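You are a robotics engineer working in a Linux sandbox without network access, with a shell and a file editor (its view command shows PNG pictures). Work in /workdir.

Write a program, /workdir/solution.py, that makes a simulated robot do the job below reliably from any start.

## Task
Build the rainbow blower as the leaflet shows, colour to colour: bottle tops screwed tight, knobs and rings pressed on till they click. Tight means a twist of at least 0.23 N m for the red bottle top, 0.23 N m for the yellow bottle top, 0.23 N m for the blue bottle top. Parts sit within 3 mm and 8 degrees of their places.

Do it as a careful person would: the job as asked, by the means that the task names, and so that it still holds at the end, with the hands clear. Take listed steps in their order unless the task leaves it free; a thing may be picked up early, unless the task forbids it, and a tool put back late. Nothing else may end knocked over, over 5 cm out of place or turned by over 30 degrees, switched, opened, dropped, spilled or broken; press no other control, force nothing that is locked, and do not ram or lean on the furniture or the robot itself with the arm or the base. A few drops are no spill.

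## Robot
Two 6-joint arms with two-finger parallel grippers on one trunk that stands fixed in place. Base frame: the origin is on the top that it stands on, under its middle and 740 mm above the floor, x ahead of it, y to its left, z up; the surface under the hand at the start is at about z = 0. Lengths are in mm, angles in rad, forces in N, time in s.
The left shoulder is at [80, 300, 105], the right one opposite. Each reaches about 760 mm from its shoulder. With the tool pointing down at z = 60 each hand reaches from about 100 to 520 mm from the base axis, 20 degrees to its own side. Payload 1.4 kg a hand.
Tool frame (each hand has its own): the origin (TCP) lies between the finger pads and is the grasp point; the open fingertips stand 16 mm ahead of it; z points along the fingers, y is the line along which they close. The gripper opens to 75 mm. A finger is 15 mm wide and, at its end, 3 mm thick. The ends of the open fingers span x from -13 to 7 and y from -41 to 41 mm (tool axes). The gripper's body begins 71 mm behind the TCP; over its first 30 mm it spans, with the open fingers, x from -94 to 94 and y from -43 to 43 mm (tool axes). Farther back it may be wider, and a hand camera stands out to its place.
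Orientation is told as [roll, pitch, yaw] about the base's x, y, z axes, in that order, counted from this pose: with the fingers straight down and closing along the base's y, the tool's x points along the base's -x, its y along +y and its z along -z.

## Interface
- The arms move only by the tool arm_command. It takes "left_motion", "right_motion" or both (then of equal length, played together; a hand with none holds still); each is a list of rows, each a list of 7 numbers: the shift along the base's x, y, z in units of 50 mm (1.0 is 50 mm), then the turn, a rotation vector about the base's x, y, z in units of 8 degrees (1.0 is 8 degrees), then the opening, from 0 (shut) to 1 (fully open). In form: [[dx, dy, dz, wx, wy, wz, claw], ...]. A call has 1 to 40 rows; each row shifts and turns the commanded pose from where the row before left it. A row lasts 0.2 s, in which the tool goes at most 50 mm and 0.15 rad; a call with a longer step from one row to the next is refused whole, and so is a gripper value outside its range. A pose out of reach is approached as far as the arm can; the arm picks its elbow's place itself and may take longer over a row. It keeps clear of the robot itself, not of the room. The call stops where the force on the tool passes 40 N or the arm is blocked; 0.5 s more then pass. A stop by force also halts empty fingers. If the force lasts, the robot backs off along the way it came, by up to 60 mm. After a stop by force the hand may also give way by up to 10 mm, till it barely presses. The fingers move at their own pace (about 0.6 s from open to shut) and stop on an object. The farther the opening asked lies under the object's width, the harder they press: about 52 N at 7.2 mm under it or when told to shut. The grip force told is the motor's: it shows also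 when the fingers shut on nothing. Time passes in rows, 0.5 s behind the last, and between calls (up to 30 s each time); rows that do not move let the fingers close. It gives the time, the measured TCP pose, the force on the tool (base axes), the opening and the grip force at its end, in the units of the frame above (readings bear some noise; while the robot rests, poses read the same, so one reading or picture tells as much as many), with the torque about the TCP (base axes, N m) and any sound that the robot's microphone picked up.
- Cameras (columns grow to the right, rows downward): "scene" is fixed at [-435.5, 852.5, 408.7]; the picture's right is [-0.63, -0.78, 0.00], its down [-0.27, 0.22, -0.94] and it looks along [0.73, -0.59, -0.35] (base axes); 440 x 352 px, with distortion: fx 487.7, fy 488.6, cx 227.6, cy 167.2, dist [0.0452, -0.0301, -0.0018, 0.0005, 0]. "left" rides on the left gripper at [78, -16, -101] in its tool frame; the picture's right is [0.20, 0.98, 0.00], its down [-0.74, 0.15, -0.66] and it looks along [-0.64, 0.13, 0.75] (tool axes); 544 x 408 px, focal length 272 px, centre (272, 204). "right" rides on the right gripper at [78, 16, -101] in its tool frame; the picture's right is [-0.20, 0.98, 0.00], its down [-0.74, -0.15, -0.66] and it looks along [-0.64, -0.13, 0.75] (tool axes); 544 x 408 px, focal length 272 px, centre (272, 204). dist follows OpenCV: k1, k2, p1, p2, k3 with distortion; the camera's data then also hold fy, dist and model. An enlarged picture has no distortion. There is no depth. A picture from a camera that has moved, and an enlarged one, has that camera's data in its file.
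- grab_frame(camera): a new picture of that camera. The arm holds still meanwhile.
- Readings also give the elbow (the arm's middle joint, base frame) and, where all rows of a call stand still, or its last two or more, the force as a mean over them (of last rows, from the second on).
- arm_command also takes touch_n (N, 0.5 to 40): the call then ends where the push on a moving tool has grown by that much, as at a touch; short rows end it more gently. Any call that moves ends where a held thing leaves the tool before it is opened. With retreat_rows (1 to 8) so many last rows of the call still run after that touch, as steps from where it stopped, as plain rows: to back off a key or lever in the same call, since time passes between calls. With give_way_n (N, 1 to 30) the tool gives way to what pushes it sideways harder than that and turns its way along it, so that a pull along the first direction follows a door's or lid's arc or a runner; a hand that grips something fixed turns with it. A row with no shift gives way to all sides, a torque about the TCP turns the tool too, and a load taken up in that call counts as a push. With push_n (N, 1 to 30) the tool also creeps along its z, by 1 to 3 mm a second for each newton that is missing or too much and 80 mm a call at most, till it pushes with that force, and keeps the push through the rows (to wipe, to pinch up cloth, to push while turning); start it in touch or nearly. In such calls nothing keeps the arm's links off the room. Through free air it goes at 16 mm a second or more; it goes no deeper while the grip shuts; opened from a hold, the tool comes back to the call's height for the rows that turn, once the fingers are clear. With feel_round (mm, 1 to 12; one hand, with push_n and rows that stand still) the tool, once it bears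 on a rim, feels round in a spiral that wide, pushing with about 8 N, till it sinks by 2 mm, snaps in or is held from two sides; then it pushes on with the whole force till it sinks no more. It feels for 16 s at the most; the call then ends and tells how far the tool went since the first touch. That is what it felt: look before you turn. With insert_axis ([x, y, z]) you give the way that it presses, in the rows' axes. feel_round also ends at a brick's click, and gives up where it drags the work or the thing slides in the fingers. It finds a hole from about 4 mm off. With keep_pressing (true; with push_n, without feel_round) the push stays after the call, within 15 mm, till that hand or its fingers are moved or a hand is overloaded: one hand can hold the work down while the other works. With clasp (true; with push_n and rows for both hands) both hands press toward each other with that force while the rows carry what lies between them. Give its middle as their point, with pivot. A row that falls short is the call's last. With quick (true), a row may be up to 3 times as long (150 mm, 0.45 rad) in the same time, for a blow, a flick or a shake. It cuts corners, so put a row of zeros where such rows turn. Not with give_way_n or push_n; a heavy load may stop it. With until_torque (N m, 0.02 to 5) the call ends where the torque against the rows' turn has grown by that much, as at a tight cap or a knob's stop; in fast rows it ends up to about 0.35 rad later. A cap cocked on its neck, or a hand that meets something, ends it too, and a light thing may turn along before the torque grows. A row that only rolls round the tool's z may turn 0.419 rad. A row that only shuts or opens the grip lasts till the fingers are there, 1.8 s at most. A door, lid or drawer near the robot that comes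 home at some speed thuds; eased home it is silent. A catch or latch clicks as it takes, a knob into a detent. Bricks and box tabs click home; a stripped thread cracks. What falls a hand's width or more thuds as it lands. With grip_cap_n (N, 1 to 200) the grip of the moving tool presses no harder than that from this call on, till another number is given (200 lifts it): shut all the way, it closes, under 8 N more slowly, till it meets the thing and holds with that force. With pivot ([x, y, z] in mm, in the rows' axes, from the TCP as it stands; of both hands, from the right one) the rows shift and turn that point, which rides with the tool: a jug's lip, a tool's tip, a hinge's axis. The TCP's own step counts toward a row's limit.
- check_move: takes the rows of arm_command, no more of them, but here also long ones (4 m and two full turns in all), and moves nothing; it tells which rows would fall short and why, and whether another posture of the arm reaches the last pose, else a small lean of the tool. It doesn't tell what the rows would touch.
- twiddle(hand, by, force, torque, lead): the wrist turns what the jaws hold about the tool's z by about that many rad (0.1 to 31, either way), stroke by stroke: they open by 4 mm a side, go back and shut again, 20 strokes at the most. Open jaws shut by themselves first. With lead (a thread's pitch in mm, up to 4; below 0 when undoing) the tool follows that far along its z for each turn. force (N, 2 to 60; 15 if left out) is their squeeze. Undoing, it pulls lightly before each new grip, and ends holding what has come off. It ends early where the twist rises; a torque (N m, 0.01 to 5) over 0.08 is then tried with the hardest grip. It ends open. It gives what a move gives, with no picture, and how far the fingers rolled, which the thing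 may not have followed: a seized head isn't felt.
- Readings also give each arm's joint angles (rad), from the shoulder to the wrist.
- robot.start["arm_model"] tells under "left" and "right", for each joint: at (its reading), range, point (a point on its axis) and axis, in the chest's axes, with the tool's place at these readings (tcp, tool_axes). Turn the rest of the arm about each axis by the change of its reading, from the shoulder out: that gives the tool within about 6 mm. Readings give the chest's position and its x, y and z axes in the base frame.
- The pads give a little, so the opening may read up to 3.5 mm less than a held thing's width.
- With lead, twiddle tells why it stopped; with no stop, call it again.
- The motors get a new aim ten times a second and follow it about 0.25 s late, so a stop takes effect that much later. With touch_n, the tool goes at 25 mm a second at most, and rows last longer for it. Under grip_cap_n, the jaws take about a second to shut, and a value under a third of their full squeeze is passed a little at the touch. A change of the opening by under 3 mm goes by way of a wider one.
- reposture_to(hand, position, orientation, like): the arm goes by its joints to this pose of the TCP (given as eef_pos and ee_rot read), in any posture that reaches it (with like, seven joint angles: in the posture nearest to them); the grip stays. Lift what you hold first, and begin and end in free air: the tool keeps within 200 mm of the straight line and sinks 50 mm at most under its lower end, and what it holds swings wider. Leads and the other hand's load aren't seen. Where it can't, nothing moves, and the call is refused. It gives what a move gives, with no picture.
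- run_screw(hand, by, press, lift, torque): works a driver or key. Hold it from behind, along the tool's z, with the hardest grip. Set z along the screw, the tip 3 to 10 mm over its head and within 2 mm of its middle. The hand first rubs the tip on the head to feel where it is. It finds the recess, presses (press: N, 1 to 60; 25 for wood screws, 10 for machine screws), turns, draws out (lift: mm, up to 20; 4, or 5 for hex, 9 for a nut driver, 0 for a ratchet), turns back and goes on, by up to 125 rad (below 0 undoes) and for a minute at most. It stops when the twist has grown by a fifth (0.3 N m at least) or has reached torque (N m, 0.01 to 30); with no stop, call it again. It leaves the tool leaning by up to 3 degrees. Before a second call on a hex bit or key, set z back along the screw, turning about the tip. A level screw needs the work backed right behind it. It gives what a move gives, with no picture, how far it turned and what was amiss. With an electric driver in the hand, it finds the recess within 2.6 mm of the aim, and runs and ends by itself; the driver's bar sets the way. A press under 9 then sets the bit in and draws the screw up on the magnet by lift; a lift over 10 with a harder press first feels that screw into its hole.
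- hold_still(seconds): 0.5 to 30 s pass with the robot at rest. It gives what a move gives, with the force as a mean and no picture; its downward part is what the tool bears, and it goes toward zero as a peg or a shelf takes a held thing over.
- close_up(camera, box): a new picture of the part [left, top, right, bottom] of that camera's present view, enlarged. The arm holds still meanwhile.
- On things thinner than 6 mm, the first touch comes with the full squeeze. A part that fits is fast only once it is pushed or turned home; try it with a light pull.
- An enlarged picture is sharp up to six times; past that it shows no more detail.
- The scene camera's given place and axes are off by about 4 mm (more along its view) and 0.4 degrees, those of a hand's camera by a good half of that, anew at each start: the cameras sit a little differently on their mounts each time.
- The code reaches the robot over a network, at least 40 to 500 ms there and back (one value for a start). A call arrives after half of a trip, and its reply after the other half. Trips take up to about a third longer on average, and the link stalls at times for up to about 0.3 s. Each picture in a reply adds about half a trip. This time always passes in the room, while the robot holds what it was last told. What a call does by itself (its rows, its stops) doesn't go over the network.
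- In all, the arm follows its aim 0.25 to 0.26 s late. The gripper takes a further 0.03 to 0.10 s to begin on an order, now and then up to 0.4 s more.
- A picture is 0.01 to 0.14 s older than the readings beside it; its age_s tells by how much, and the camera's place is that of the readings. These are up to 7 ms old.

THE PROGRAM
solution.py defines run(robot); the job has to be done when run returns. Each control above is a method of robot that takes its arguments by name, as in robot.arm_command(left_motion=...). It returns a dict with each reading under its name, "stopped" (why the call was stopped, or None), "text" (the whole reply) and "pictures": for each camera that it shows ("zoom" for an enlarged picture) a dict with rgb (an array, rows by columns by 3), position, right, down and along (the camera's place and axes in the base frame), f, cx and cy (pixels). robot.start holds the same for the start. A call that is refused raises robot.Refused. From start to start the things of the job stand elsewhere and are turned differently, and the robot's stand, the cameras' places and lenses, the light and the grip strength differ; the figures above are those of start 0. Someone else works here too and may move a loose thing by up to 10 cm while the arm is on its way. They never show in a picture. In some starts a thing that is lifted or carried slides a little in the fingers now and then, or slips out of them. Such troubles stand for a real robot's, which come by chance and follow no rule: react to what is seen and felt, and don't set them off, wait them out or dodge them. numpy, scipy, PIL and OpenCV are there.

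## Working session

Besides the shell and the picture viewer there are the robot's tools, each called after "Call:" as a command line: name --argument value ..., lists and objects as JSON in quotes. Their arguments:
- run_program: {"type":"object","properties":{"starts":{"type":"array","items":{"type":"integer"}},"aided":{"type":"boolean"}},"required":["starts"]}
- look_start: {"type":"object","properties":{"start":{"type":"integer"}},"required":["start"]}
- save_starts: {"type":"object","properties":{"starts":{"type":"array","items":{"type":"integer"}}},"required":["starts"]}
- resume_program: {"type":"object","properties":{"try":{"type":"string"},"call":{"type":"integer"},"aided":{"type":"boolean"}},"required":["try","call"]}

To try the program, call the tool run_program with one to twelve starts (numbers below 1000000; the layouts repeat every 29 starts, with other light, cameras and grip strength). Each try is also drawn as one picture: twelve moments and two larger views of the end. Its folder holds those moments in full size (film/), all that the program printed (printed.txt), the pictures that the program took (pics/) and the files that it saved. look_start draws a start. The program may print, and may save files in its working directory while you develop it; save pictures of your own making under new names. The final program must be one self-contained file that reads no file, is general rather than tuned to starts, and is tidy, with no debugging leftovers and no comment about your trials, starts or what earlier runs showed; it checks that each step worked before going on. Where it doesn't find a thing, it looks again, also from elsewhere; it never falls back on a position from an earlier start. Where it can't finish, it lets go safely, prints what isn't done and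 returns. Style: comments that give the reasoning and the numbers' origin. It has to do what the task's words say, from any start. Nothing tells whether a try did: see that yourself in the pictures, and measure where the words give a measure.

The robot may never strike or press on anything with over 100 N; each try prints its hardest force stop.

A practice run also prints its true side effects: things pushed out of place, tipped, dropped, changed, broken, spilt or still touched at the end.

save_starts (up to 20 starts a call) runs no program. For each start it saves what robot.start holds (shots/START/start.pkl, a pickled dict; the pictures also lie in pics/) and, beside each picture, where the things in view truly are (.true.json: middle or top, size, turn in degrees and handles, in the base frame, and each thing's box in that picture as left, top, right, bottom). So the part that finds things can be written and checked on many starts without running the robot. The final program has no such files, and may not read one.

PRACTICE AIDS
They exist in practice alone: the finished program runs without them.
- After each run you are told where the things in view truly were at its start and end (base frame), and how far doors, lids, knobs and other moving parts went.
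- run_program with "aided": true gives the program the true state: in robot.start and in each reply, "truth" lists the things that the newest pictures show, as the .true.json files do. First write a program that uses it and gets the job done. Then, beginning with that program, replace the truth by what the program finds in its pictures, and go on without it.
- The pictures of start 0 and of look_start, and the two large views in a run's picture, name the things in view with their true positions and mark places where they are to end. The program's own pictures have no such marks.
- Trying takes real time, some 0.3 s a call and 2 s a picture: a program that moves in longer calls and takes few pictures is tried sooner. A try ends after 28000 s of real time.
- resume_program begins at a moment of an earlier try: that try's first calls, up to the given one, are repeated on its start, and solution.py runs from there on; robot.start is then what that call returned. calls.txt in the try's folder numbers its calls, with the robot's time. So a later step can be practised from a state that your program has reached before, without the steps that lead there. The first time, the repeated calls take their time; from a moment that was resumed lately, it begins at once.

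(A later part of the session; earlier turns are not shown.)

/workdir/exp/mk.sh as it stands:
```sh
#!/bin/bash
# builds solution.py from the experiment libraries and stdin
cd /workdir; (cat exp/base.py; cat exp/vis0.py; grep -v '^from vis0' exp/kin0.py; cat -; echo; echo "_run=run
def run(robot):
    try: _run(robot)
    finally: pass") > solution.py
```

```bash
cd /workdir && cat src/60_plan.py; sed -n 1,200p src/70_build.py
```

```text
# ---------------------------------------------------------------------------------------------
# Planning
# ---------------------------------------------------------------------------------------------

# The arm as balls (x, y, z, radius) in the frames of its links; a finger's y counts from its pad.
FINGER_BALLS = np.array([(x, radius - 0.5, z, radius) for z, radius, along in (
    (-14, 2, (-5, -1, 3)), (-6, 2.8, (-4, 4, 11)), (4, 3.5, (-4, 8, 20)), (15, 5, (-2, 14, 30)),
    (30, 7.5, (0, 22, 44)), (44, 10, (3, 33, 62)), (60, 12.5, (5, 30, 56, 82))) for x in along], float)
HAND_BALLS = np.array([(x, y, 74, 18) for x in (12, 45, 78) for y in (-28, 0, 28)]
                      + [(44, 0, z, 32) for z in (105, 140, 175)] + [(-15, 0, 112, 14)], float)
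LINK_BALLS = (np.array([(0, 0, z, 41) for z in (264, 215, 160, 105, 50)] + [(0, 0, -5, 50)], float),
              np.array([(0, 0, z, 40) for z in (50, 105, 160, 210, 252)], float),
              np.array([(25, 0, -30, 36), (60, 0, -62, 40)], float))
FOOT_PLATE = (35, 109, 58)       # half sizes of the space over it that the robot keeps its hands out of
PARKED = (0, 220, 330, 0, 0)
TRANSIT_ROOM = 22.       # a moving arm sways and cuts corners by a centimetre or so


def upright(side, swing, reach, height, lean, roll):
    """Joints for a wrist at that swing, reach and height, with the fingers leaning outward."""
    return joints_for(side, shift(*FOOT[side]) @ about(Z, swing) @ shift(reach, 0, height)
                      @ about(Y, -np.asarray(lean)) @ about(Z, roll) @ shift(*-WRIST))


def viewpoint(arm, swing, reach, height, lean, roll):
    """The same in degrees, as told for the left arm and mirrored for the right."""
    sign = np.sign(FOOT[arm.side][Y])
    return upright(arm.side, sign * swing * DEG, reach, height, lean * DEG, sign * roll * DEG)


def backed_off(hand, way):
    """The hand that far up, as steeply as it can go with a part still between its open pads."""
    across = hand[..., :3, Y]
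    return shift(*(way * unit([0, 0, 1] - across[..., 2:] * across)).T) @ hand


def balls(arm, joints, opening, load=None):
    """Centres and radii of the balls that make up the arm: fingers first, the shoulder last."""
    upper, fore, pitch, _, hand = arm.links_at(joints)
    finger = FINGER_BALLS + [0, opening / 2, 0, 0]
    side = np.sign(arm.mount[Y, 3])
    riders = [finger, finger * [1, -1, 1, 1], HAND_BALLS, [(-84, 17 * side, 108, 22), (-48, 9 * side, 110, 14)]]
    if load is not None:
        riders.append(load)
    groups_ = ((hand, np.vstack(riders)), (pitch, LINK_BALLS[2]), (fore, LINK_BALLS[1]), (upper, LINK_BALLS[0]))
    return (np.concatenate([apply(link, group[:, :3]) for link, group in groups_], -2),
            np.concatenate([group[:, 3] for _, group in groups_]))


def load_balls(arm):
    """The held part as balls in the hand frame."""
    if arm.held is None:
        return None
    load = []
    for radius, foot, top in BODIES[arm.held.kind]:
        size = min(radius, (top - foot) / 2) + 2
        centres = apply(arm.grasp, CIRCLE[::6] * (radius - size + 3) + [0, 0, (foot + top) / 2])
        load += [(*centre, size) for centre in centres]
    return np.array(load)


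class Planner:
    def __init__(self, world):
        self.world = world
        self.random = np.random.default_rng(0)
        self.latest = []                   # arm and joints at the end of the latest route
        self.shunned = []                  # those of them where a trouble followed
        self.peeked = []                   # the camera's places in the latest looks for something

    def room(self, arm, joints, opening, without=(), loaded=False, table=0., alone=False):
        """The arm's least distance from everything, for each row of joint angles.

        table: how many mm more than they are the fingers count as being above what's under them."""
        centres, radii = balls(arm, joints, opening, load_balls(arm) if loaded else None)
        fingers = np.arange(len(radii)) < 2 * len(FINGER_BALLS)
        raised = centres + np.outer(fingers, [0, 0, table])
        room = raised[..., Z].copy()
        low, high = centres.min((0, 1)) - 90, centres.max((0, 1)) + 90
        for solid in self.world.solids((*without, arm.held)):
            middle = solid.pose[:3, 3]
            if norm(np.clip(middle, low, high) - middle) < norm(solid.half):
                room = np.minimum(room, solid.distance(raised))
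        other = self.other(arm)
        theirs, their_radii = balls(other, viewpoint(other, *PARKED) if alone else other.read, other.opening)
        for centre, radius in zip(theirs[their_radii > 12], their_radii[their_radii > 12] + 12):
            if ((centre > low) & (centre < high)).all():
                room = np.minimum(room, norm(centres - centre) - radius)
        # The robot itself halts the hand near its upper arm and both foot plates. That limit is
        # known to 6 mm and harmless to meet, so within those 6 mm a pose is only discouraged.
        hand, upper = slice(len(radii) - sum(map(len, LINK_BALLS))), slice(-len(LINK_BALLS[0]), None)
        limits = [(norm(centres[:, hand, None] - centres[:, None, upper]) - radii[upper]).min(-1)]
        limits += [Solid(shift(*foot), FOOT_PLATE).distance(centres[:, hand]) for foot in FOOT.values()]
        limit = (np.min(limits, axis=0) - radii[hand]).min(-1)
        return np.minimum((room - radii)[:, :-1].min(-1), np.maximum(limit, (limit + 5) / 2))

    def other(self, arm):
        return next(other for other in self.world.arms if other is not arm)

    def route(self, arm, goal):
        """Corners in joint space from where the arm is to the goal, clear of everything.

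        The shortest way through lifted ends and random upright poses is checked leg by leg; a
        leg that is too tight is made dearer, till the shortest way needs no more checks."""
        opening, self.latest = max(arm.opening, arm.claw * FULL_OPENING), [(arm, goal)]
        ends = np.array([arm.read, goal])
        end_poses = arm.pose_at(ends)
        end_room = self.room(arm, ends, opening, loaded=True)
        lifted = arm.joints_at(shift(z=np.array([25, 50, 80, 110, 150]))[:, None] @ end_poses).reshape(-1, 6)
        low = [ends[:, 0].min() - 0.3, 200, 270, 0, max(ends[:, 5].min() - 0.6, -1.9)]
        high = [ends[:, 0].max() + 0.3, 470, 440, 0.6, min(ends[:, 5].max() + 0.6, 1.9)]
        stops = np.vstack([lifted, upright(arm.side, *self.random.uniform(low, high, (150, 5)).T)])
        stops = np.vstack([ends, stops[joint_room(stops) > 0.03]])
        stops = stops[np.r_[True, True, self.room(arm, stops[2:], opening, loaded=True) > min(8, *end_room)]]
        cost = norm((stops[:, None] - stops) * [400, 350, 300, 220, 200, 130]) + 50
        checked = np.eye(len(stops), dtype=bool)
        for _ in range(300):
            before = dijkstra(cost, indices=1, return_predecessors=True)[1]
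            path = [0]
            while path[-1] != 1:
                path.append(before[path[-1]])
            legs = [(a, b) for a, b in zip(path, path[1:]) if not checked[a, b]]
            if not legs:
                if sum(cost[a, b] for a, b in zip(path, path[1:])) < 1e5:
                    return list(stops[path[1:]])
                break
            for a, b in legs:
                way = np.linspace(stops[a], stops[b], int(cost[a, b] / 12) + 2)
                away = norm(arm.pose_at(way)[:, None, :3, 3] - end_poses[:, :3, 3])
                wanted = np.minimum(TRANSIT_ROOM, (end_room - 1 + 0.25 * away).min(-1))
                room = self.room(arm, way, opening, loaded=True)
                short = max(0, (wanted - room).max())
                cost[a, b] = cost[b, a] = cost[a, b] + 5 * short ** 2 + 1e5 * (room < np.minimum(wanted, 6)).any()
                checked[a, b] = checked[b, a] = True
        raise Trouble(f'the {arm.side} arm has no free way')

    def stances(self, arm, pose, grasp, opening, without, lift):
        """Rates the ways to have a part at a pose, all round its axis: (hand poses, costs).

        grasp: the part's pose in the hand frame. lift: how far the hand must be able to rise."""
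        hands = pose @ about(Z, TURNS) @ inverse(grasp)
        joints = arm.joints_at(np.array([hands, backed_off(hands, lift)]))
        slack = joint_room(joints).min(0)
        cost = np.full(len(TURNS), np.inf)
        fit = (slack > 0.07) & (abs(hands[:, Z, Y]) < 0.55)
        if fit.any():
            fit[fit] = self.room(arm, joints[0, fit], opening, without, alone=True) > 0
        if fit.any():
            room = self.room(arm, joints[:, fit].reshape(-1, 6), opening, without, table=8., alone=True)
            room = room.reshape(2, -1).min(0)
            cost[fit] = (np.where(room > 1.5, 16 / np.clip(room, 1, 12), np.inf) + 0.15 / np.minimum(slack[fit], 0.25)
                         + 0.4 * joints[0, fit, 5] ** 2 + 0.5 * joints[0, fit, 0] ** 2
                         + 8 * hands[fit, Z, Y] ** 2)         # best with the pads side by side
            for which, there in self.shunned:
                cost[fit] += 4 * (which is arm) * np.exp(-(norm(joints[1, fit] - there) / 0.4) ** 2)
        return hands, cost

    def hiding(self, arm, part, hands):
        """For each hand pose, from 0 to 2: how far a bottle top gets between the camera and the part."""
        ways = unit((hands @ arm.mount)[:, None, :3, 3] - part.paint_middle)
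        line = part.paint_middle + ways * np.arange(30, 121, 15)[:, None]
        room = np.full(len(hands), np.inf)
        for other in self.world.parts:
            for solid in solids_of(other) if other.kind == 'bottle' and other is not part else ():
                room = np.minimum(room, solid.distance(line).min(-1))
        return np.clip(1 - room / 10, 0, 2)

    def strokes(self, arm, pose, grasp, without, lift):
        """Rates the ways to begin a clockwise turn of a part, the longest best: (hand poses, costs)."""
        hands, cost = self.stances(arm, pose, grasp, FULL_OPENING, without, 8.)
        free = np.isfinite(cost) & (cost < 9)
        spans = (np.cumprod([np.roll(free, k) for k in range(len(TURNS))], axis=0).sum(0) - 1) * TURNS[1]
        begin = np.isfinite(self.stances(arm, pose, grasp, FULL_OPENING, without, lift)[1]) & (spans > 40 * DEG)
        return hands, np.where(begin, 3 + 1.5 * (210 * DEG - spans), np.inf)

    def spots(self, part, near, count):
        """Free places on the table in easy reach, the roomiest and nearest to a point first."""
        low, high = self.world.sides
        places = np.mgrid[160:520:20, low + 80:high - 80:20, 0:1].reshape(3, -1).T
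        room = np.min([solid.distance(places + [0, 0, 8]) for solid in self.world.solids((part,))], axis=0)
        room -= BULK[part.kind][0]
        reach = np.min([norm(places - foot) for foot in FOOT.values()], axis=0)
        cost = norm(places[:, :2] - near[:2]) / 5 - np.minimum(room, 60) + np.maximum(abs(reach - 320) - 100, 0)
        cost[room < 10] = np.inf
        found = []
        while len(found) < count and np.isfinite(cost.min()):
            found.append(places[cost.argmin()])
            cost[norm(places - found[-1]) < 50] = np.inf
        return found

    def lookout(self, arm, points, weights):
        """The free viewpoint that shows most of these points' weight: (that much, joints)."""
        swing, reach, lean, roll = np.mgrid[-100:101:20, 230:411:60, 0:21:20, -105:106:35].reshape(4, -1)
        joints = upright(arm.side, swing * DEG, reach, 340, lean * DEG, roll * DEG)
        joints = joints[joint_room(joints) > 0.05]
        # The first view stands in for all: the fingers are always in the same part of the picture.
        first = next(view for view in self.world.views if view.arm is arm)
        hands = arm.pose_at(joints)
        gains = np.array([first.clearness(apply(first.hand_pose @ inverse(hand), points)) @ weights
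                          for hand in hands])
        for eye in self.peeked[-3:]:       # another angle shows what these have not
            gains *= 1 - 0.6 * np.exp(-(norm((hands @ arm.mount)[:, :3, 3] - eye) / 100) ** 2)
        gains *= self.room(arm, joints, FULL_OPENING, loaded=True, alone=True) > 15
        gains *= 1 - 0.03 * norm(joints - arm.read)
        return gains.max(), joints[gains.argmax()]


# ---------------------------------------------------------------------------------------------
# Building
# ---------------------------------------------------------------------------------------------

# Viewpoints: swing, wrist's reach and height, lean, roll. They keep the fingertips 140 mm up, and
# vary every joint so that its error can be told from the others'.
VIEWPOINTS = [(0, 410, 350, 20, 0), (0, 380, 335, 8, 50), (0, 290, 330, 0, 105), (-50, 290, 330, 0, 100),
              (-50, 410, 350, 18, 45), (-50, 340, 325, 0, -10), (-50, 300, 330, 0, -100),
              (-10, 280, 330, 0, -100), (-20, 380, 355, 12, -45), PARKED]
OUTER_VIEWPOINTS = [(35, 340, 325, 0, 10), (45, 260, 330, 0, 80), (80, 230, 330, 0, -105), PARKED]

PINCH = np.array([-1., 0., -12.])          # a held part's axis runs through this point of the hand
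# Angles between the fingers and a part's axis. Below 0 the camera looks too nearly along that axis
# for joining, but such a grasp fetches a part out from under the arm's own shoulder.
LEANS = np.array([-28, -15, 0, 8, 15, 22, 30, 38]) * DEG
TUMBLED_LEANS = np.r_[-165:-59:15, 0, 15, 30, 38, 45, 55, 62, 75, 82, 90:181:15] * DEG
# Knobs and valves tip over at about 48 degrees, pads and rings later. So let go at this tilt they fall
# back upright, and a knob that is let go as far past its side falls onto that side.
SELF_RIGHTING = 34 * DEG
# Fingertips' height above the part's foot (so that they clear its seat) and how far that may be
# off, the width between the pads, the opening on the way down and for letting go, the squeeze in N.
Grip = namedtuple('Grip', 'tips slack width opening release squeeze')
GRIPS = {'knob': Grip(5., 2., 23.5, 42., 34., 40.), 'valve': Grip(17.5, 2., 14., 36., 21., 25.),
         'bottle': Grip(56., 2.5, 52.8, 73., 73., 40.), 'pad': Grip(4.8, 1.4, 52., 70., 68., 20.),
         'ring': Grip(6., 2., 60., 75., 74., 40.)}
HOVER = 35.
LEVEL = 3 * DEG                            # a lesser tilt may be the picture's error
# How far a guess may be off, in shift and turn: for a part on the table, one that has tumbled,
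# one in the fingers, and one in its seat.
STANDING, TUMBLED = [5, 5, 2, 0.01, 0.01, 0.01], [5, 5, 4, 0.1, 0.1, 0.1]
HELD, SEATED = [3, 3, 3, 0.05, 0.05, 0.05], [1.5, 1.5, 3, 0.05, 0.05, 0.05]
# Ways in which a part can slide in the fingers, the least first: across the camera's line of
# sight (along it the fit follows by itself), and round the line between the pads.
SLIDES = [shift(*PINCH + way * np.array([0.8, 0, 0.6])) @ about(Y, turn * DEG) @ shift(*-PINCH)
          for way, turn in sorted(((way, turn) for way in (0, -4, 4, -8, 8) for turn in (0, -12, 12, -24, 24)),
                                  key=lambda slide: np.hypot(slide[0], slide[1] / 3))]
SCREW_PUSH = 13.                           # N; its friction keeps the light box from turning along
TIGHT = 0.46                               # N m: twice what is asked, as friction adds up to 0.15
THREAD, PITCH = 720 * DEG, 3.              # a bottle top's turn from rest to home, and mm per turn


def grasp_for(kind, lean):
    """The part's pose in the hand frame, when the fingers lean that much from its axis."""
    lowest_corner = 4 * abs(np.cos(lean)) + 6 * abs(np.sin(lean))     # of the fingertip, under PINCH
    return shift(*PINCH) @ about(Y, lean) @ shift(z=-GRIPS[kind].tips - lowest_corner)


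def lean_of(grasp):
    return np.arctan2(grasp[X, Z], grasp[Z, Z])


def seat_for(kind, colour, height):
    return on_box('spindle' if kind == 'knob' else 'socket', colour) @ shift(z=height)


def stood_at(pose, seat):
    """The pose moved onto the seat's origin and axis, without a turn about that axis."""
    return make_pose(with_axis(pose, seat[:3, Z])[:3, :3], seat[:3, 3])


def come_to_rest(part, pose):
    """The pose in which a part ends up when it is let go on the table."""
    place = part.at(pose).middle * [1, 1, 0]
    if tilt(pose) < SELF_RIGHTING + 10 * DEG:
        return shift(*place)
    return part.lying(ON_ITS_SIDE[part.kind], np.arctan2(pose[Y, Z], pose[X, Z]), place)


def ways_to_rest(part, spots, tipped):
    """Poses for putting a part down: upright on each spot; if it is tipped, also aslant or lying."""
    angles = [SELF_RIGHTING] * (part.kind != 'bottle') + [ON_ITS_SIDE[part.kind]] if tipped else []
    if part.kind == 'knob' and tilt(part.pose) > 150 * DEG:
        angles = [90 * DEG + SELF_RIGHTING]
    return [shift(*spot) for spot in spots] + [part.lying(angle, towards, spot) for angle in angles
                                               for spot in spots[:3] for towards in TURNS[::6]]


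# A way to take a part: what it costs, with which arm, the part's pose in the hand, the hand's pose and
# opening, and where the part has to be put down on its way (None if it can go straight to its seat).
Move = namedtuple('Move', 'cost arm grasp hand opening relay', defaults=(None,) * 5)


def cheapest(moves):
    return min(moves, key=lambda move: move.cost, default=Move(np.inf))


class Builder:
    def __init__(self, robot):
        self.robot = robot
        self.world = World(robot)
        self.planner = Planner(self.world)
        self.turned = dict.fromkeys(COLOURS, 0.)       # how far each bottle top is screwed in

    # ----- Looking -----

    def visit(self, arm, stops, aside=0):
        views = []
        for swing, *rest in stops:
            arm.travel([viewpoint(arm, swing + aside, *rest)])
            views.append(self.world.look(arm))
        return views

    def survey(self):
        """Maps the table from above, and calibrates the arms on the way."""
        world = self.world
        for arm in world.arms:
            views = [View(arm, self.robot.start['pictures'][arm.side]), *self.visit(arm, VIEWPOINTS)]
            find_mount(arm, views)
            note('mount', arm.side, arm.mount[:3, 3] - arm.told_mount[:3, 3])
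            for view in views:
                view.locate()
            world.views += views
        rough = ((40, 60), (12, 20))
        try:
            world.map_parts(rough)
        except Trouble:
            for arm in world.arms:
                world.views += self.visit(arm, VIEWPOINTS, aside=15)
            world.map_parts(rough)
        world.map_furniture()
        for arm, side in zip(world.arms, world.sides[::-1]):
            if abs(side) > 640:            # the outer viewpoints need that much table
                world.views += self.visit(arm, OUTER_VIEWPOINTS)
        world.map_parts(((6, 12),))
        world.map_furniture()
        world.suspect_strays()
        note('map', len(world.parts), [f'{p} {p.place.round()}' for p in world.parts])

    def peek(self, arms, points, weights):
        """A view from where one of the arms sees these points best; None if there is little to see."""
        gain, joints, arm = max(((*self.planner.lookout(arm, points, weights), arm) for arm in arms),
                                key=lambda lookout: lookout[0])
        note('peek', arm.side, gain, joints)
        if gain < 1.5:
            return None
        self.go(arm, arm.pose_at(joints))
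        view = self.world.look(arm)
        self.planner.peeked.append(view.eye)
        return view

    def search(self):
        """Looks over the table for missing parts, the likeliest places first."""
        world = self.world
        for _ in range(14):
            view = world.missing() and self.peek(world.arms, world.cells, world.unsure)
            if not view:
                break
            world.unsure *= 1 - 0.8 * view.clearness(world.cells)
            world.sight_box(view)
            world.follow_moves(view)
            world.find_missing(view)

    def box_in(self, view):
        """The box's pose in a view. If it isn't there, it is looked for from above."""
        pose = self.world.sight_box(view)
        if pose is not None:
            return pose
        self.rise(view.arm, 50)
        around = apply(self.world.box.pose, np.mgrid[-150:151:50, -110:71:45, 32:33].reshape(3, -1).T)
        weights = np.ones(len(around))
        for _ in range(3):
            view = self.peek([view.arm], around, weights)
            if view is None or self.world.sight_box(view, afresh=True) is not None:
                break
            weights *= 1 - 0.7 * view.clearness(around)
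        raise Trouble('the air box was not where it had been')

    def check_grasp(self, arm, view):
        """Measures how the part lies in the fingers; it may have slid."""
        guesses = [view.hand_pose @ slide @ arm.grasp for slide in SLIDES]
        # Before a fitting of its own colour a part shows little outline, and a turned pose may fit
        # a tenth better by chance. A real slide costs the old pose far more than that.
        seen = self.world.sight(view, arm.held, guesses, HELD, favour=0.18)
        if seen is not None:
            arm.grasp = inverse(arm.pose) @ seen
        return seen is not None

    # ----- Choosing -----

    def puts(self, arm, part, grasp, goal, joining):
        """Rates the hand poses that have the part at the goal."""
        seat = SEATS[part.kind]
        lift = seat.clear - seat.rest + 20 if joining else HOVER
        if joining and part.kind == 'bottle':
            return self.planner.strokes(arm, goal, grasp, (part,), lift)
        hands, cost = self.planner.stances(arm, goal, grasp, GRIPS[part.kind].release, (part,), lift)
        if joining and part.kind != 'valve':       # pushed by slanting fingers, it tips and slides off
            cost += 60 * max(0, lean_of(grasp) - 15 * DEG) ** 2
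        return hands, cost

    def takes(self, part):
        """Each arm's best way to take the part with each lean; if hemmed in, with 5 mm a side to spare."""
        grip, moves, leans = GRIPS[part.kind], [], LEANS if is_upright(part) else TUMBLED_LEANS
        if part.kind == 'valve':           # beyond these the fingers would close on its flange
            leans = leans[(leans > -95 * DEG) & (leans < 125 * DEG)]
        for opening in (grip.opening, grip.width + 10):
            for arm, lean in product(self.world.arms, leans):
                grasp = grasp_for(part.kind, lean)
                hands, cost = self.planner.stances(arm, part.pose, grasp, opening, (part,), HOVER)
                cost += 6 * (np.arccos(hands[:, Z, Z].clip(-1, 1)) - 12 * DEG) ** 2
```

```bash
cd /workdir && sed -n 200,650p src/70_build.py
```

```text
                cost += 6 * (np.arccos(hands[:, Z, Z].clip(-1, 1)) - 12 * DEG) ** 2
                cost += 6 * self.planner.hiding(arm, part, hands)
                if np.isfinite(cost.min()):
                    moves.append(Move(cost.min(), arm, grasp, hands[cost.argmin()], opening))
            if moves:
                break
        return moves

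    def bring(self, part, takes, goal, joining):
        """The take with which the part gets to the goal most cheaply."""
        return cheapest(take._replace(cost=take.cost + self.puts(take.arm, part, take.grasp, goal, joining)[1].min())
                        for take in takes if not joining or 0 <= lean_of(take.grasp) < 47 * DEG)

    def way(self, part, seat, relays):
        """The first move of a good way to the seat, with the part put down that often at most.

        It is put down upright, for the other arm or a better grasp; one that has tumbled may also
        be laid down pointing another way, from which the wrist can stand it up."""
        takes, there = self.takes(part), part.pose
        best = self.bring(part, takes, seat, True)
        if not relays or not takes:
            return best
        spots = self.planner.spots(part, (seat[:3, 3] + [330, 0, 0]) * [0.5, 0.2, 0], 5)
        for rest in ways_to_rest(part, spots, tilt(there) > 60 * DEG):
            move = self.bring(part, takes, rest, False)
            if move.cost < best.cost:
                part.pose = come_to_rest(part, rest)
                cost = move.cost + 2 + self.way(part, seat, relays - 1).cost
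                part.pose = there
                best = cheapest([best, move._replace(cost=cost, relay=rest)])
            if best.relay is not None and best.cost < 6 + 9 * relays:
                break
        return best

    def make_room(self, part):
        """A loose neighbour that may hem the part in, and the move that takes it away."""
        for other in self.world.parts:
            away = min(solid.distance(part.middle) for solid in solids_of(other)) - BULK[part.kind][0]
            if other is not part and other.seat is None and away < 25:
                takes, spots = self.takes(other), self.planner.spots(other, other.place, 5)
                move = cheapest(self.bring(other, takes, rest, False)._replace(relay=rest)
                                for rest in ways_to_rest(other, spots, not is_upright(other)))
                if np.isfinite(move.cost):
                    return other, move
        self.world.lose(part)              # a new look may put it right, or show that it isn't there
        raise Trouble('neither arm can get it to its place')

    def choose(self, kind, colour):
        """Which part to take for that place, and how."""
        parts = [part for part in self.world.parts
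                 if part.kind == kind and part.seat is None and part.colour in (colour, WHITE)]
        if not parts:
            self.world.unsure += 0.3       # so that the next search goes over everything again
            raise Trouble('it has not been found')
        seat = self.world.box.pose @ seat_for(kind, colour, SEATS[kind].rest)
        for relays in range(3):
            moves = {part: self.way(part, seat, relays) for part in parts}
            part = min(parts, key=lambda part: moves[part].cost)
            if moves[part].cost < 13 + 17 * relays:       # an easy take and put cost about 5
                break
        part, move = (part, moves[part]) if np.isfinite(moves[part].cost) else self.make_room(part)
        note('choose', move.cost, move.arm.side, round(tilt(move.grasp) / DEG), part.place, None if move.relay is None else move.relay[:3, 2:].T)
        return part, move

    # ----- Moving parts about -----

    def go(self, arm, pose):
        self.park(self.planner.other(arm))
        arm.travel(self.planner.route(arm, arm.joints_at(pose)))

    def park(self, arm):
        goal = viewpoint(arm, *PARKED)
        if abs(arm.read - goal).max() > 0.1:
            arm.travel(self.planner.route(arm, goal))

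    def rise(self, arm, height):
        """Up by that much, or as far as the arm gets."""
        arm.unload()
        poses = np.array([shift(z=lift) @ arm.pose if arm.held else backed_off(arm.pose, lift)
                          for lift in np.linspace(0, height, 8)[1:]])
        within = joint_room(arm.joints_at(poses)) > 0.01
        if within[0] and height > 1:
            arm.glide(poses[np.cumprod(within).sum() - 1], speed=90, rest=0)

    def abandon(self, arm, part, why):
        """Has a part looked for anew. It may still stand between the fingers, so they rise first."""
        self.world.lose(part)
        self.rise(arm, HOVER + 15)
        raise Trouble(why)

    def grip(self, part, move):
        """Closes the fingers on a part; False if it has been moved and needs a new plan."""
        world, arm, grip, planned = self.world, move.arm, GRIPS[part.kind], part.pose
        arm.claw = move.opening / FULL_OPENING
        self.go(arm, backed_off(move.hand, HOVER))
        for lift, *within in ((9, 3., 3.), (0, 1.4, grip.slack)):
            view = world.look(arm)
            if part.seat is not None:
                self.box_in(view)
            elif lift:
                world.follow_moves(view)
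            if norm(part.place - planned[:3, 3]) > 12:
                self.rise(arm, HOVER * (not lift))
                return False
            guesses = guesses_near(view, part, view.near(part, world.things))
            seen = world.sight(view, part, guesses, STANDING if tilt(part.pose) < LEVEL else TUMBLED)
            if seen is None:
                self.abandon(arm, part, f'the {part} is not where it was')
            change = gap(planned, seen)
            if part.seat is None:          # the map keeps its height, which the arm reads less well
                part.pose = shift(*seen[:2, 3], part.place[Z]) if tilt(seen) < LEVEL else seen
            if norm(change[:3]) > 15 or norm(change[3:]) > 10 * DEG:
                self.rise(arm, HOVER * (not lift))
                return False
            arm.settle(backed_off(seen @ inverse(planned) @ move.hand, lift), PINCH, *within)
        arm.grasp = inverse(arm.pose) @ seen
        arm.set_fingers(0, grip_cap_n=grip.squeeze)
        note('gripped', arm.opening, arm.grasp[:3, 3] - move.grasp[:3, 3])
        if abs(arm.opening - grip.width + 1) > 3.5:        # the pads give by about 1 mm
            width = arm.opening
            arm.set_fingers(move.opening)
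            self.abandon(arm, part, f'the fingers closed to {width:.0f} mm, not on the {part}')
        arm.held = part
        arm.grasp = shift(y=-arm.grasp[Y, 3]) @ arm.grasp        # the pads have centred it
        return True

    def carry(self, arm, goal, joining):
        """Brings the held part to hover over the goal."""
        part, seat = arm.held, SEATS[arm.held.kind]
        hands, cost = self.puts(arm, part, arm.grasp, goal, joining)
        if not np.isfinite(cost.min()):
            raise Trouble(f'the {arm.side} arm can not bring the {part} there')
        self.go(arm, shift(z=seat.clear - seat.rest + 18 if joining else 25) @ hands[cost.argmin()])

    def lower(self, arm, seat, push, rim=np.inf):
        """Lowers the held part till it snaps or the hand feels that force.

        The soft arm drags a part sideways that stands on a rim; above that height this ends it too."""
        for _ in range(20):
            place = arm.held_over(seat)
            note('lower', place, arm.force, arm.clicked)
            if arm.clicked or arm.force[Z] > push or place[Z] < -6 or arm.short:
                break
            if place[Z] > rim and norm(place[:2]) > 3:
                break
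            arm.glide(shift(z=-4) @ arm.pose, speed=15, rest=2)

    def let_go(self, arm):
        """Takes the push off, opens the fingers and lifts them clear."""
        part = arm.held
        arm.unload()
        part.pose, arm.held = arm.pose @ arm.grasp, None
        arm.set_fingers(GRIPS[part.kind].release)
        self.rise(arm, HOVER)

    def set_down(self, arm, rest):
        """Puts the held part on the table in that pose."""
        part = arm.held
        self.carry(arm, rest, False)
        view = self.world.look(arm)
        if part.kind != 'bottle' or not -85 * DEG < lean_of(arm.grasp) < -8 * DEG:
            self.check_grasp(arm, view)    # seen end-on, a bottle top's band is too thin to fit
        self.world.follow_moves(view)
        aim = stood_at(arm.pose @ arm.grasp, shift(z=6) @ rest) @ inverse(arm.grasp)
        if self.planner.room(arm, arm.joints_at(aim)[None], arm.opening, loaded=True)[0] < -3:
            raise Trouble(f'there is no room for the {part} there')
        arm.settle(aim, arm.grasp[:3, 3], 4, 3)
        self.lower(arm, shift(*rest[:3, 3]), max(arm.force[Z], 0) + 3)
        self.let_go(arm)
        part.pose = come_to_rest(part, shift(*(part.place - rest[:3, 3])[:2]) @ rest)

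    def free_hands(self):
        """After a trouble: finds out what the hands still hold, puts that down and lifts them."""
        for arm in self.world.arms:
            part = arm.held
            arm.relax()
            arm.clicked = False
            if part:
                arm.set_fingers(0)
                part.pose = arm.pose @ arm.grasp
                if arm.opening < GRIPS[part.kind].width - 6:
                    note('dropped', str(part), part.place, arm.opening)
                    arm.held = None
                    self.world.lose(part)
                elif part.seat is not None:
                    self.let_go(arm)
                else:
                    self.rise(arm, 30 * (part.lowest < 130))
                    self.put_aside(arm)
            if arm.claw == 0:
                arm.set_fingers(GRIPS[part.kind].release if part else FULL_OPENING)
            if self.planner.room(arm, arm.read[None], arm.opening)[0] < 10:
                self.rise(arm, HOVER)

    def put_aside(self, arm):
        """Sets the held part down nearby: upright if the arm can, else as it is held."""
        part = arm.held
        for rest in ways_to_rest(part, self.planner.spots(part, part.place, 8), True):
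            if self.puts(arm, part, arm.grasp, rest, False)[1].min() < 12:
                return self.set_down(arm, rest)
        raise Trouble(f'there is nowhere to put the {part}')

    # ----- Joining -----

    def line_up(self, arm, colour, height, within):
        """Measures part and seat in one picture, and brings the part that high over the seat.

        Gives the seat's pose, or None if either has moved so far that a new stance is needed."""
        part, view = arm.held, self.world.look(arm)
        if not self.check_grasp(arm, view):
            raise Trouble(f'the {part} has slid far in the fingers')
        seat = self.box_in(view) @ seat_for(part.kind, colour, 0)
        off = inverse(seat) @ arm.pose @ arm.grasp
        note('off', off[:3, 3], tilt(off) / DEG)
        aim = stood_at(arm.pose @ arm.grasp, seat @ shift(z=height)) @ inverse(arm.grasp)
        down = arm.joints_at(shift(z=SEATS[part.kind].rest - height) @ aim)[None]
        if (norm(off[:2, 3]) > 20 or tilt(off) > 8 * DEG or joint_room(down)[0] < 0.01
                or self.planner.room(arm, down, arm.opening)[0] < -4):
            return None
        arm.settle(aim, arm.grasp[:3, 3], within, 2.5)
        return seat

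    def join(self, arm, colour):
        """Puts the held part into its seat."""
        part, levels = arm.held, SEATS[arm.held.kind]
        inside = levels.inside
        for again in range(4):
            self.carry(arm, self.world.box.pose @ seat_for(part.kind, colour, levels.rest), True)
            seat = self.line_up(arm, colour, levels.clear + 6, 1.5)
            seat = seat if seat is None else self.line_up(arm, colour, levels.rim + 3, 0.7)
            if seat is not None:
                if not again:
                    self.lower(arm, seat, np.clip(arm.force[Z], 0, 2) + min(levels.push, 6.), inside)
                place = arm.held_over(seat)
                if place[Z] > inside and norm(place[:2]) < 3.6 and not arm.clicked:
                    # It is a millimetre or two off; the spiral finds a hole from 4 mm.
                    arm.play([], rest=2, push_n=8, feel_round=3 + (again > 1), insert_axis=[0, 0, -1])
                    place = arm.held_over(seat)
                    note('felt', place, arm.force, arm.clicked)
                if (place[Z] < inside and norm(place[:2]) < 8) or arm.clicked:
                    part.seat = seat_for(part.kind, colour, levels.rest)
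                    if part.kind == 'bottle':
                        self.turned[colour] = 0.
                    return
            self.rise(arm, BOX_TOP + levels.clear + 18 - (arm.pose @ arm.grasp)[Z, 3])
        raise Trouble(f'the {part} does not go into its seat')

    def drive_home(self, arm, regripped):
        """Presses or screws on the held part in its seat, lets go, and checks it."""
        part, levels = arm.held, SEATS[arm.held.kind]
        if part.kind == 'bottle':
            home = self.screw(arm)
        else:
            self.lower(arm, self.world.box.pose @ part.seat, levels.push)
            # A catch takes at about 5 N. If a part that was seen sitting level in its seat bears
            # the full push in silence, its catch has taken before.
            home = part.kind not in CLICKING or (regripped and not arm.clicked and arm.force[Z] > levels.push)
        self.let_go(arm)
        self.world.move_box(self.world.box.pose)
        home, arm.clicked = home or arm.clicked, False
        if home:
            self.confirm(arm, part)
        elif part.kind in CLICKING:
            raise Trouble(f'the {part} has not clicked, or has come loose again')

    def confirm(self, arm, part):
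        """Looks whether a part that has been let go sits in its place."""
        view = self.world.look(arm)
        part.seat[Z, 3] = BOX_TOP + SEATS[part.kind].home
        seat = self.box_in(view) @ part.seat
        seen = self.world.sight(view, part, [seat @ shift(z=height) for height in (0, 5, 10)], SEATED)
        if seen is None:
            self.abandon(arm, part, f'the {part} is not seen in its place')
        off = inverse(seat) @ seen
        note('confirm', off[:3, 3], tilt(off) / DEG)
        if norm(off[:3, 3]) > 3 or tilt(off) > 6 * DEG:
            part.seat, part.pose = None, seen
            raise Trouble(f'the {part} sits {norm(off[:3, 3]):.0f} mm and {tilt(off) / DEG:.0f} degrees off')
        part.fast = True

    def screw(self, arm):
        """One clockwise stroke on the held bottle top, as far as the wrist gets; True if it is tight."""
        part, turned, tight, careful = arm.held, self.turned, False, False
        colour = part.colour
        # Well past the thread's end without a twist, the box may be turning along: press harder,
        # and look again after a short stroke.
        push = SCREW_PUSH + 8 * (turned[colour] > THREAD + 30 * DEG)
        end = max(THREAD + 35 * DEG, turned[colour] + 20 * DEG)
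        arm.press(np.clip(push - arm.force[Z], 0, push))
        for _ in range(40):
            # Once seated, the twist grows by about 0.06 N m a degree, so the last steps are short.
            careful = careful or turned[colour] > THREAD - 55 * DEG
            step = np.interp(arm.torque[Z], [0.15, 0.22, 0.35], [6, 3, 1.5]) * DEG if careful else 30 * DEG
            # The hand can't know the thread's axis exactly, so it gives way to side loads (the arm
            # has about 3 N/mm and 60 N m/rad there), and keeps up its push.
            ease = np.r_[0.25 * arm.force[:2], np.clip(0.7 * (arm.force[Z] - push), -3, 3),
                         0.012 * arm.torque[:2], 0]
            poses = [nudge(arm.pose @ arm.grasp @ about(Z, -step * share) @ inverse(arm.grasp), ease * share)
                     for share in np.linspace(0, 1, 4 if careful else 6)[1:]]
            path = arm.joints_at(np.array(poses))
            free = joint_room(path) > 0.04
            free[free] = self.planner.room(arm, path[free], FULL_OPENING, (part,)) > 2 if free.any() else []
            path = path[np.cumprod(free) > 0]
            if not len(path) or turned[colour] > end:
                break
            before = arm.pose
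            stopped = arm.follow(path, rest=3) if careful else arm.follow(path, rest=2, until_torque=0.4)
            turned[colour] -= gap(before, arm.pose)[5]
            note('turn', round(turned[colour] / DEG), (arm.pose @ arm.grasp)[:3, 3] - self.world.box.pose[:3] @ part.seat[:, 3], arm.force, arm.torque, stopped)
            tight = arm.torque[Z] > TIGHT
            if tight or arm.short or not free.all():
                break
            if stopped:                    # side loads can set that off too; only the twist at rest counts
                careful = True
                arm.press(push)
        levels = SEATS['bottle']
        part.seat[Z, 3] = BOX_TOP + max(levels.home, levels.rest - PITCH * turned[colour] / (2 * np.pi))
        if tight and turned[colour] < THREAD - 120 * DEG:
            raise Trouble(f'the {part} binds after {turned[colour] / DEG:.0f} degrees')
        if tight:
            print(f'The {part} is tight: {arm.torque[Z]:.2f} N m after {turned[colour] / DEG:.0f} degrees.')
        return tight

    def regrip(self, part):
        """The best way to take a part in its seat: for a bottle top, that with the longest stroke."""
        moves = []
        for arm in self.world.arms:
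            away = norm(arm.pose[:3, 3] - part.place) > 200
            for lean in LEANS[3:-1]:
                grasp = grasp_for(part.kind, lean)
                hands, cost = self.puts(arm, part, grasp, part.pose, True)
                moves.append(Move(cost.min() + 6 * (lean - 15 * DEG) ** 2 + 0.7 * away, arm, grasp,
                                  hands[cost.argmin()], GRIPS[part.kind].opening))
        move = cheapest(moves)
        if not np.isfinite(move.cost):
            raise Trouble(f'neither arm can get at the {part}')
        note('regrip', move.cost, move.arm.side, round(tilt(move.grasp) / DEG))
        return move

    # ----- The job -----

    def seated(self, kind, colour):
        """The part that is in that place, fast or not, or None."""
        levels, place = SEATS[kind], seat_for(kind, colour, 0)
        for part in self.world.parts:
            if part.kind == kind and part.colour in (colour, WHITE):
                off = inverse(place) @ (inverse(self.world.box.pose) @ part.pose if part.seat is None else part.seat)
                # A pad that lies aslant has its edge on the rim, and has to be put in anew.
                if (norm(off[:2, 3]) < 5 and off[Z, 3] < levels.inside
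                        and tilt(off) < (4 if kind == 'pad' else 8) * DEG):
                    part.seat = place @ shift(z=max(off[Z, 3], levels.home))
                    return part
        return None

    def is_done(self, kind, colour):
        part = self.seated(kind, colour)
        return part is not None and part.fast

    def advance(self, kind, colour):
        """One more move towards having that part fast in that colour's place."""
        part = self.seated(kind, colour)
        part, move = (part, self.regrip(part)) if part else self.choose(kind, colour)
        if not self.grip(part, move):
            return
        regripped = self.seated(kind, colour) is part
        if not regripped:
            self.rise(move.arm, 25)
            if move.relay is not None:
                return self.set_down(move.arm, move.relay)
            self.join(move.arm, colour)
        self.drive_home(move.arm, regripped)

    def fit(self, kind, colour):
        """Works at one part till it is fast, or four things have gone wrong."""
        note('STEP', kind, COLOUR_NAMES[colour])
        self.planner.shunned, troubles = [], 0
        for _ in range(16):                # a bottle top takes up to eight strokes
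            if self.is_done(kind, colour) or troubles == 4:
                break
            try:
                if troubles:
                    self.free_hands()
                self.search()
                self.advance(kind, colour)
            except SETBACKS as trouble:
                print(f'TROUBLE {COLOUR_NAMES[colour]} {kind}: {trouble}')
                self.planner.shunned += self.planner.latest
                troubles += 1

    def withdraw(self):
        """Leaves both hands empty and clear of everything."""
        for _ in range(3):
            try:
                self.free_hands()
                for arm in self.world.arms:
                    self.park(arm)
                return
            except SETBACKS as trouble:
                print(f'TROUBLE Withdrawing: {trouble}')
        for arm in self.world.arms:
            if arm.held:                   # no planned way is left: straight down, by feel
                with suppress(*SETBACKS):
                    self.lower(arm, np.eye(4), max(arm.force[Z], 0) + 4)
                with suppress(*SETBACKS):
                    self.let_go(arm)

    def undone(self):
        """Kind and colour of every place that is still to be done, in the leaflet's order."""
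        for arm in self.world.arms:
            if arm.popped:                 # the sound doesn't tell which catch it was: press each again
                arm.popped = False
                for part in self.world.parts:
                    part.fast &= part.kind not in CLICKING
        return [(kind, colour) for kind in KINDS for colour in COLOURS if not self.is_done(kind, colour)]

    def build(self):
        """Goes through the leaflet's steps; a step that can't be finished is the last."""
        self.survey()
        with suppress(*SETBACKS):          # each step searches again for what is still missing
            self.search()
        failures = Counter()
        for _ in range(40):
            undone = self.undone()
            if not undone:
                break
            # Within a step the part nearest to the box goes first, as the others would hem it in.
            # What fails gets a second turn after them.
            block = solids_of(self.world.box)[0]
            away = {(part.kind, part.colour): block.distance(part.middle) for part in self.world.parts}
            job = min((job for job in undone if job[0] == undone[0][0]),
                      key=lambda job: (failures[job], away.get(job, 0)))
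            if failures[job] == 2:
                break
            self.fit(*job)
            if not self.is_done(*job):
                failures[job] += 1
                self.withdraw()


def run(robot):
    builder = Builder(robot)
    try:
        builder.build()
    except SETBACKS as trouble:
        print(f'TROUBLE Stopped: {trouble}')
    builder.withdraw()
    undone = [f'{COLOUR_NAMES[colour]} {kind}' for kind, colour in builder.undone()]
    print('Not done: ' + ', '.join(undone) if undone else 'The blower is built.')
```

```bash
cd /workdir && cat tools/mk.sh; cat tools/devwrap.py | head -120; ls runs | tail -30
```

```text
#!/bin/bash
# dev build: modules (+ optional experiment file) + logging wrapper
cd /workdir; cat src/*.py $1 tools/devwrap.py > solution.py; python3 -c "import ast;ast.parse(open('solution.py').read())"; wc -l solution.py


# ---- development only: log every call, and the program's prints, to files ----
import json as _json, time as _time, builtins as _bi, traceback as _tb
_log = None
_clock = [0., 0]
def print(*a, **k):
    _bi.print(f'[{_clock[1]:4d} {_clock[0]:6.1f}]', *a, file=_out, flush=True)
def _brief(): _bi.print(' | '.join(l[14:].strip().replace('TROUBLE ', '')[:70] for l in open('out.txt') if 'TROUBLE' in l or 'Not done' in l or 'is built' in l)[:300])
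def note(*a):
    print('  .', *[np.round(x, 2).tolist() if isinstance(x, np.ndarray) else round(x, 2) if isinstance(x, float) else x for x in a])
class _Proxy:
    def __init__(s, r):
        s._r = r; s.start = r.start; s.Refused = r.Refused; s.truth = {}
        s._f = open('log.jsonl', 'w'); s.t0 = _time.time()
    def __getattr__(s, name):
        def call(**k):
            if _clock[1] > 1600 or _time.time() - s.t0 > 4200: raise RuntimeError('dev budget')
            t = _time.time(); r = getattr(s._r, name)(**k); _clock[1] += 1
            _clock[0] = r.get('time_s', _clock[0])
            d = {a: b for a, b in r.items() if a not in ('pictures',)}
            d['pics'] = {c: {a: b for a, b in p.items() if a != 'rgb'} for c, p in (r.get('pictures') or {}).items()}
            for c, p in (r.get('pictures') or {}).items():
                cv2.imwrite(f'p{_clock[1]:04d}.png', np.ascontiguousarray(p['rgb'][..., ::-1]))
            d.update(call=name, n=_clock[1], real=_time.time() - t, args=k)
            s._f.write(_json.dumps(d, default=lambda o: o.tolist()) + '\n'); s._f.flush()
            if 'truth' in r: s.truth = r['truth']
            return r
        return call
_run = run
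def run(robot):
    global _out
    _out = open('out.txt', 'w')
    import pickle
    pickle.dump(robot.start, open('start.pkl', 'wb'))
    t = _time.time(); c = _time.process_time()
    try:
        _run(_Proxy(robot))
    except Exception:
        print(_tb.format_exc()); _bi.print(_tb.format_exc()[-250:])
    _brief()
    _bi.print('real %.0f cpu %.0f sim %.0f calls %d' % (_time.time() - t, _time.process_time() - c, *_clock))
024_start5
025_solution.py
025_start0
025_start1
025_start11
025_start12
025_start2
025_start3
025_start4
025_start7
026_solution.py
026_start0
026_start1
026_start11
026_start13
026_start2
026_start4
026_start5
026_start6
026_start7
026_start8
027_solution.py
027_start1
027_start10
027_start11
027_start15
027_start2
027_start6
027_start8
027_start9
```

```bash
cd /workdir && for d in runs/027_start*; do echo "== $d"; grep -a -c face $d/out.txt; done; grep -a -n "face" runs/027_start9/out.txt | head -80
```

```text
== runs/027_start1
64
== runs/027_start10
134
== runs/027_start11
53
== runs/027_start15
69
== runs/027_start2
39
== runs/027_start6
48
== runs/027_start8
234
== runs/027_start9
90
7:[  59  123.0]   . face 0.81 0.14 -0.12
13:[  62  126.2]   . face 0.73 0.14 0.0
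22:[  76  150.8]   . face -0.71 0.22 -0.09
23:[  76  150.8]   . face 0.71 0.22 -0.04
24:[  76  150.8]   . face -0.7 0.01 -1.15
25:[  76  150.8]   . face 0.7 0.01 -1.18
26:[  76  150.8]   . face 0.67 0.21 -0.07
27:[  76  150.8]   . face -0.67 0.21 -0.09
28:[  76  150.8]   . face 0.68 0.21 -0.06
29:[  76  150.8]   . face -0.68 0.21 -0.08
30:[  76  150.8]   . face -0.84 0.27 -0.06
31:[  76  150.8]   . face 0.84 0.28 -0.03
32:[  76  150.8]   . face 0.64 0.01 -1.14
33:[  76  150.8]   . face -0.64 0.02 -1.01
34:[  76  150.8]   . face -0.69 0.22 -0.09
35:[  76  150.8]   . face 0.69 0.21 -0.05
36:[  76  150.8]   . face 0.8 0.09 -1.07
37:[  76  150.8]   . face -0.8 0.08 -1.19
38:[  76  150.8]   . face 0.78 0.07 -1.19
39:[  76  150.8]   . face -0.78 0.05 -1.2
40:[  76  150.8]   . face 0.8 0.09 -1.07
41:[  76  150.8]   . face -0.8 0.08 -1.17
45:[  80  169.3]   . face -0.96 0.14 -0.83
51:[  83  172.2]   . face -0.94 0.13 -0.78
56:[  89  182.2]   . face -0.93 0.31 -0.9
69:[ 105  207.7]   . face 0.74 0.15 -0.64
75:[ 108  210.8]   . face 0.67 0.08 -0.21
80:[ 114  218.4]   . face 0.59 0.09 -0.35
87:[ 118  222.3]   . face 0.59 0.08 -0.35
99:[ 128  250.4]   . face 0.59 0.08 -0.36
106:[ 132  254.3]   . face 0.58 0.1 -0.35
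116:[ 141  280.6]   . face 0.58 0.07 -0.37
122:[ 144  283.4]   . face 0.58 0.08 -0.37
130:[ 152  308.1]   . face 0.58 0.08 -0.37
136:[ 155  310.8]   . face 0.57 0.08 -0.36
146:[ 167  340.7]   . face 0.57 0.2 -0.19
156:[ 176  352.8]   . face 0.73 0.03 -0.5
159:[ 181  364.4]   . face -0.95 0.01 -0.77
163:[ 184  367.4]   . face -0.94 0.01 -0.73
169:[ 191  378.1]   . face -0.93 0.29 -0.43
182:[ 207  401.8]   . face 0.74 0.02 -0.48
185:[ 212  414.1]   . face -0.96 0.18 -0.81
189:[ 215  417.2]   . face -0.94 0.2 -0.73
194:[ 221  426.9]   . face -0.92 0.34 -0.14
206:[ 236  449.1]   . face 0.74 0.02 -0.48
209:[ 241  461.1]   . face -0.96 0.18 -0.86
213:[ 244  464.2]   . face -0.94 0.2 -0.68
218:[ 250  473.9]   . face -0.93 0.32 -0.24
231:[ 266  497.0]   . face 0.74 0.02 -0.48
234:[ 271  508.8]   . face -0.96 0.18 -0.85
238:[ 274  512.0]   . face -0.95 0.21 -0.72
243:[ 280  521.9]   . face -0.93 0.35 -0.09
255:[ 297  548.7]   . face 0.74 0.11 -0.0
259:[ 300  551.9]   . face 0.66 0.2 0.02
264:[ 306  559.8]   . face 0.65 0.26 0.11
270:[ 309  562.5]   . face 0.65 0.26 0.14
284:[ 320  577.1]   . face 0.72 0.16 -0.01
289:[ 323  583.5]   . face 0.74 0.03 0.01
294:[ 328  588.9]   . face 0.67 0.06 0.01
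299:[ 334  598.9]   . face 0.65 0.3 0.13
305:[ 337  601.7]   . face 0.66 0.3 0.12
321:[ 350  618.6]   . face 0.74 0.09 -0.04
328:[ 353  622.3]   . face 0.73 0.13 -0.58
334:[ 356  625.2]   . face 0.67 0.19 -0.51
339:[ 362  633.4]   . face 0.59 0.2 -0.47
346:[ 366  637.4]   . face 0.58 0.21 -0.48
359:[ 378  667.9]   . face 0.57 0.21 -0.43
365:[ 381  670.4]   . face 0.57 0.22 -0.46
375:[ 390  696.9]   . face 0.57 0.22 -0.44
381:[ 393  699.5]   . face 0.56 0.22 -0.45
391:[ 403  726.6]   . face 0.57 0.22 -0.43
397:[ 406  729.0]   . face 0.56 0.22 -0.42
408:[ 420  762.6]   . face 0.56 0.09 -0.14
418:[ 429  776.4]   . face 0.8 0.02 -0.49
421:[ 434  787.7]   . face -0.96 0.02 -0.77
425:[ 437  790.8]   . face -0.94 0.02 -0.58
430:[ 443  800.3]   . face -0.92 0.26 -0.28
443:[ 460  824.0]   . face 0.8 0.02 -0.49
446:[ 466  840.7]   . face -0.99 0.04 -0.69
450:[ 469  843.8]   . face -0.99 0.3 -1.07
```

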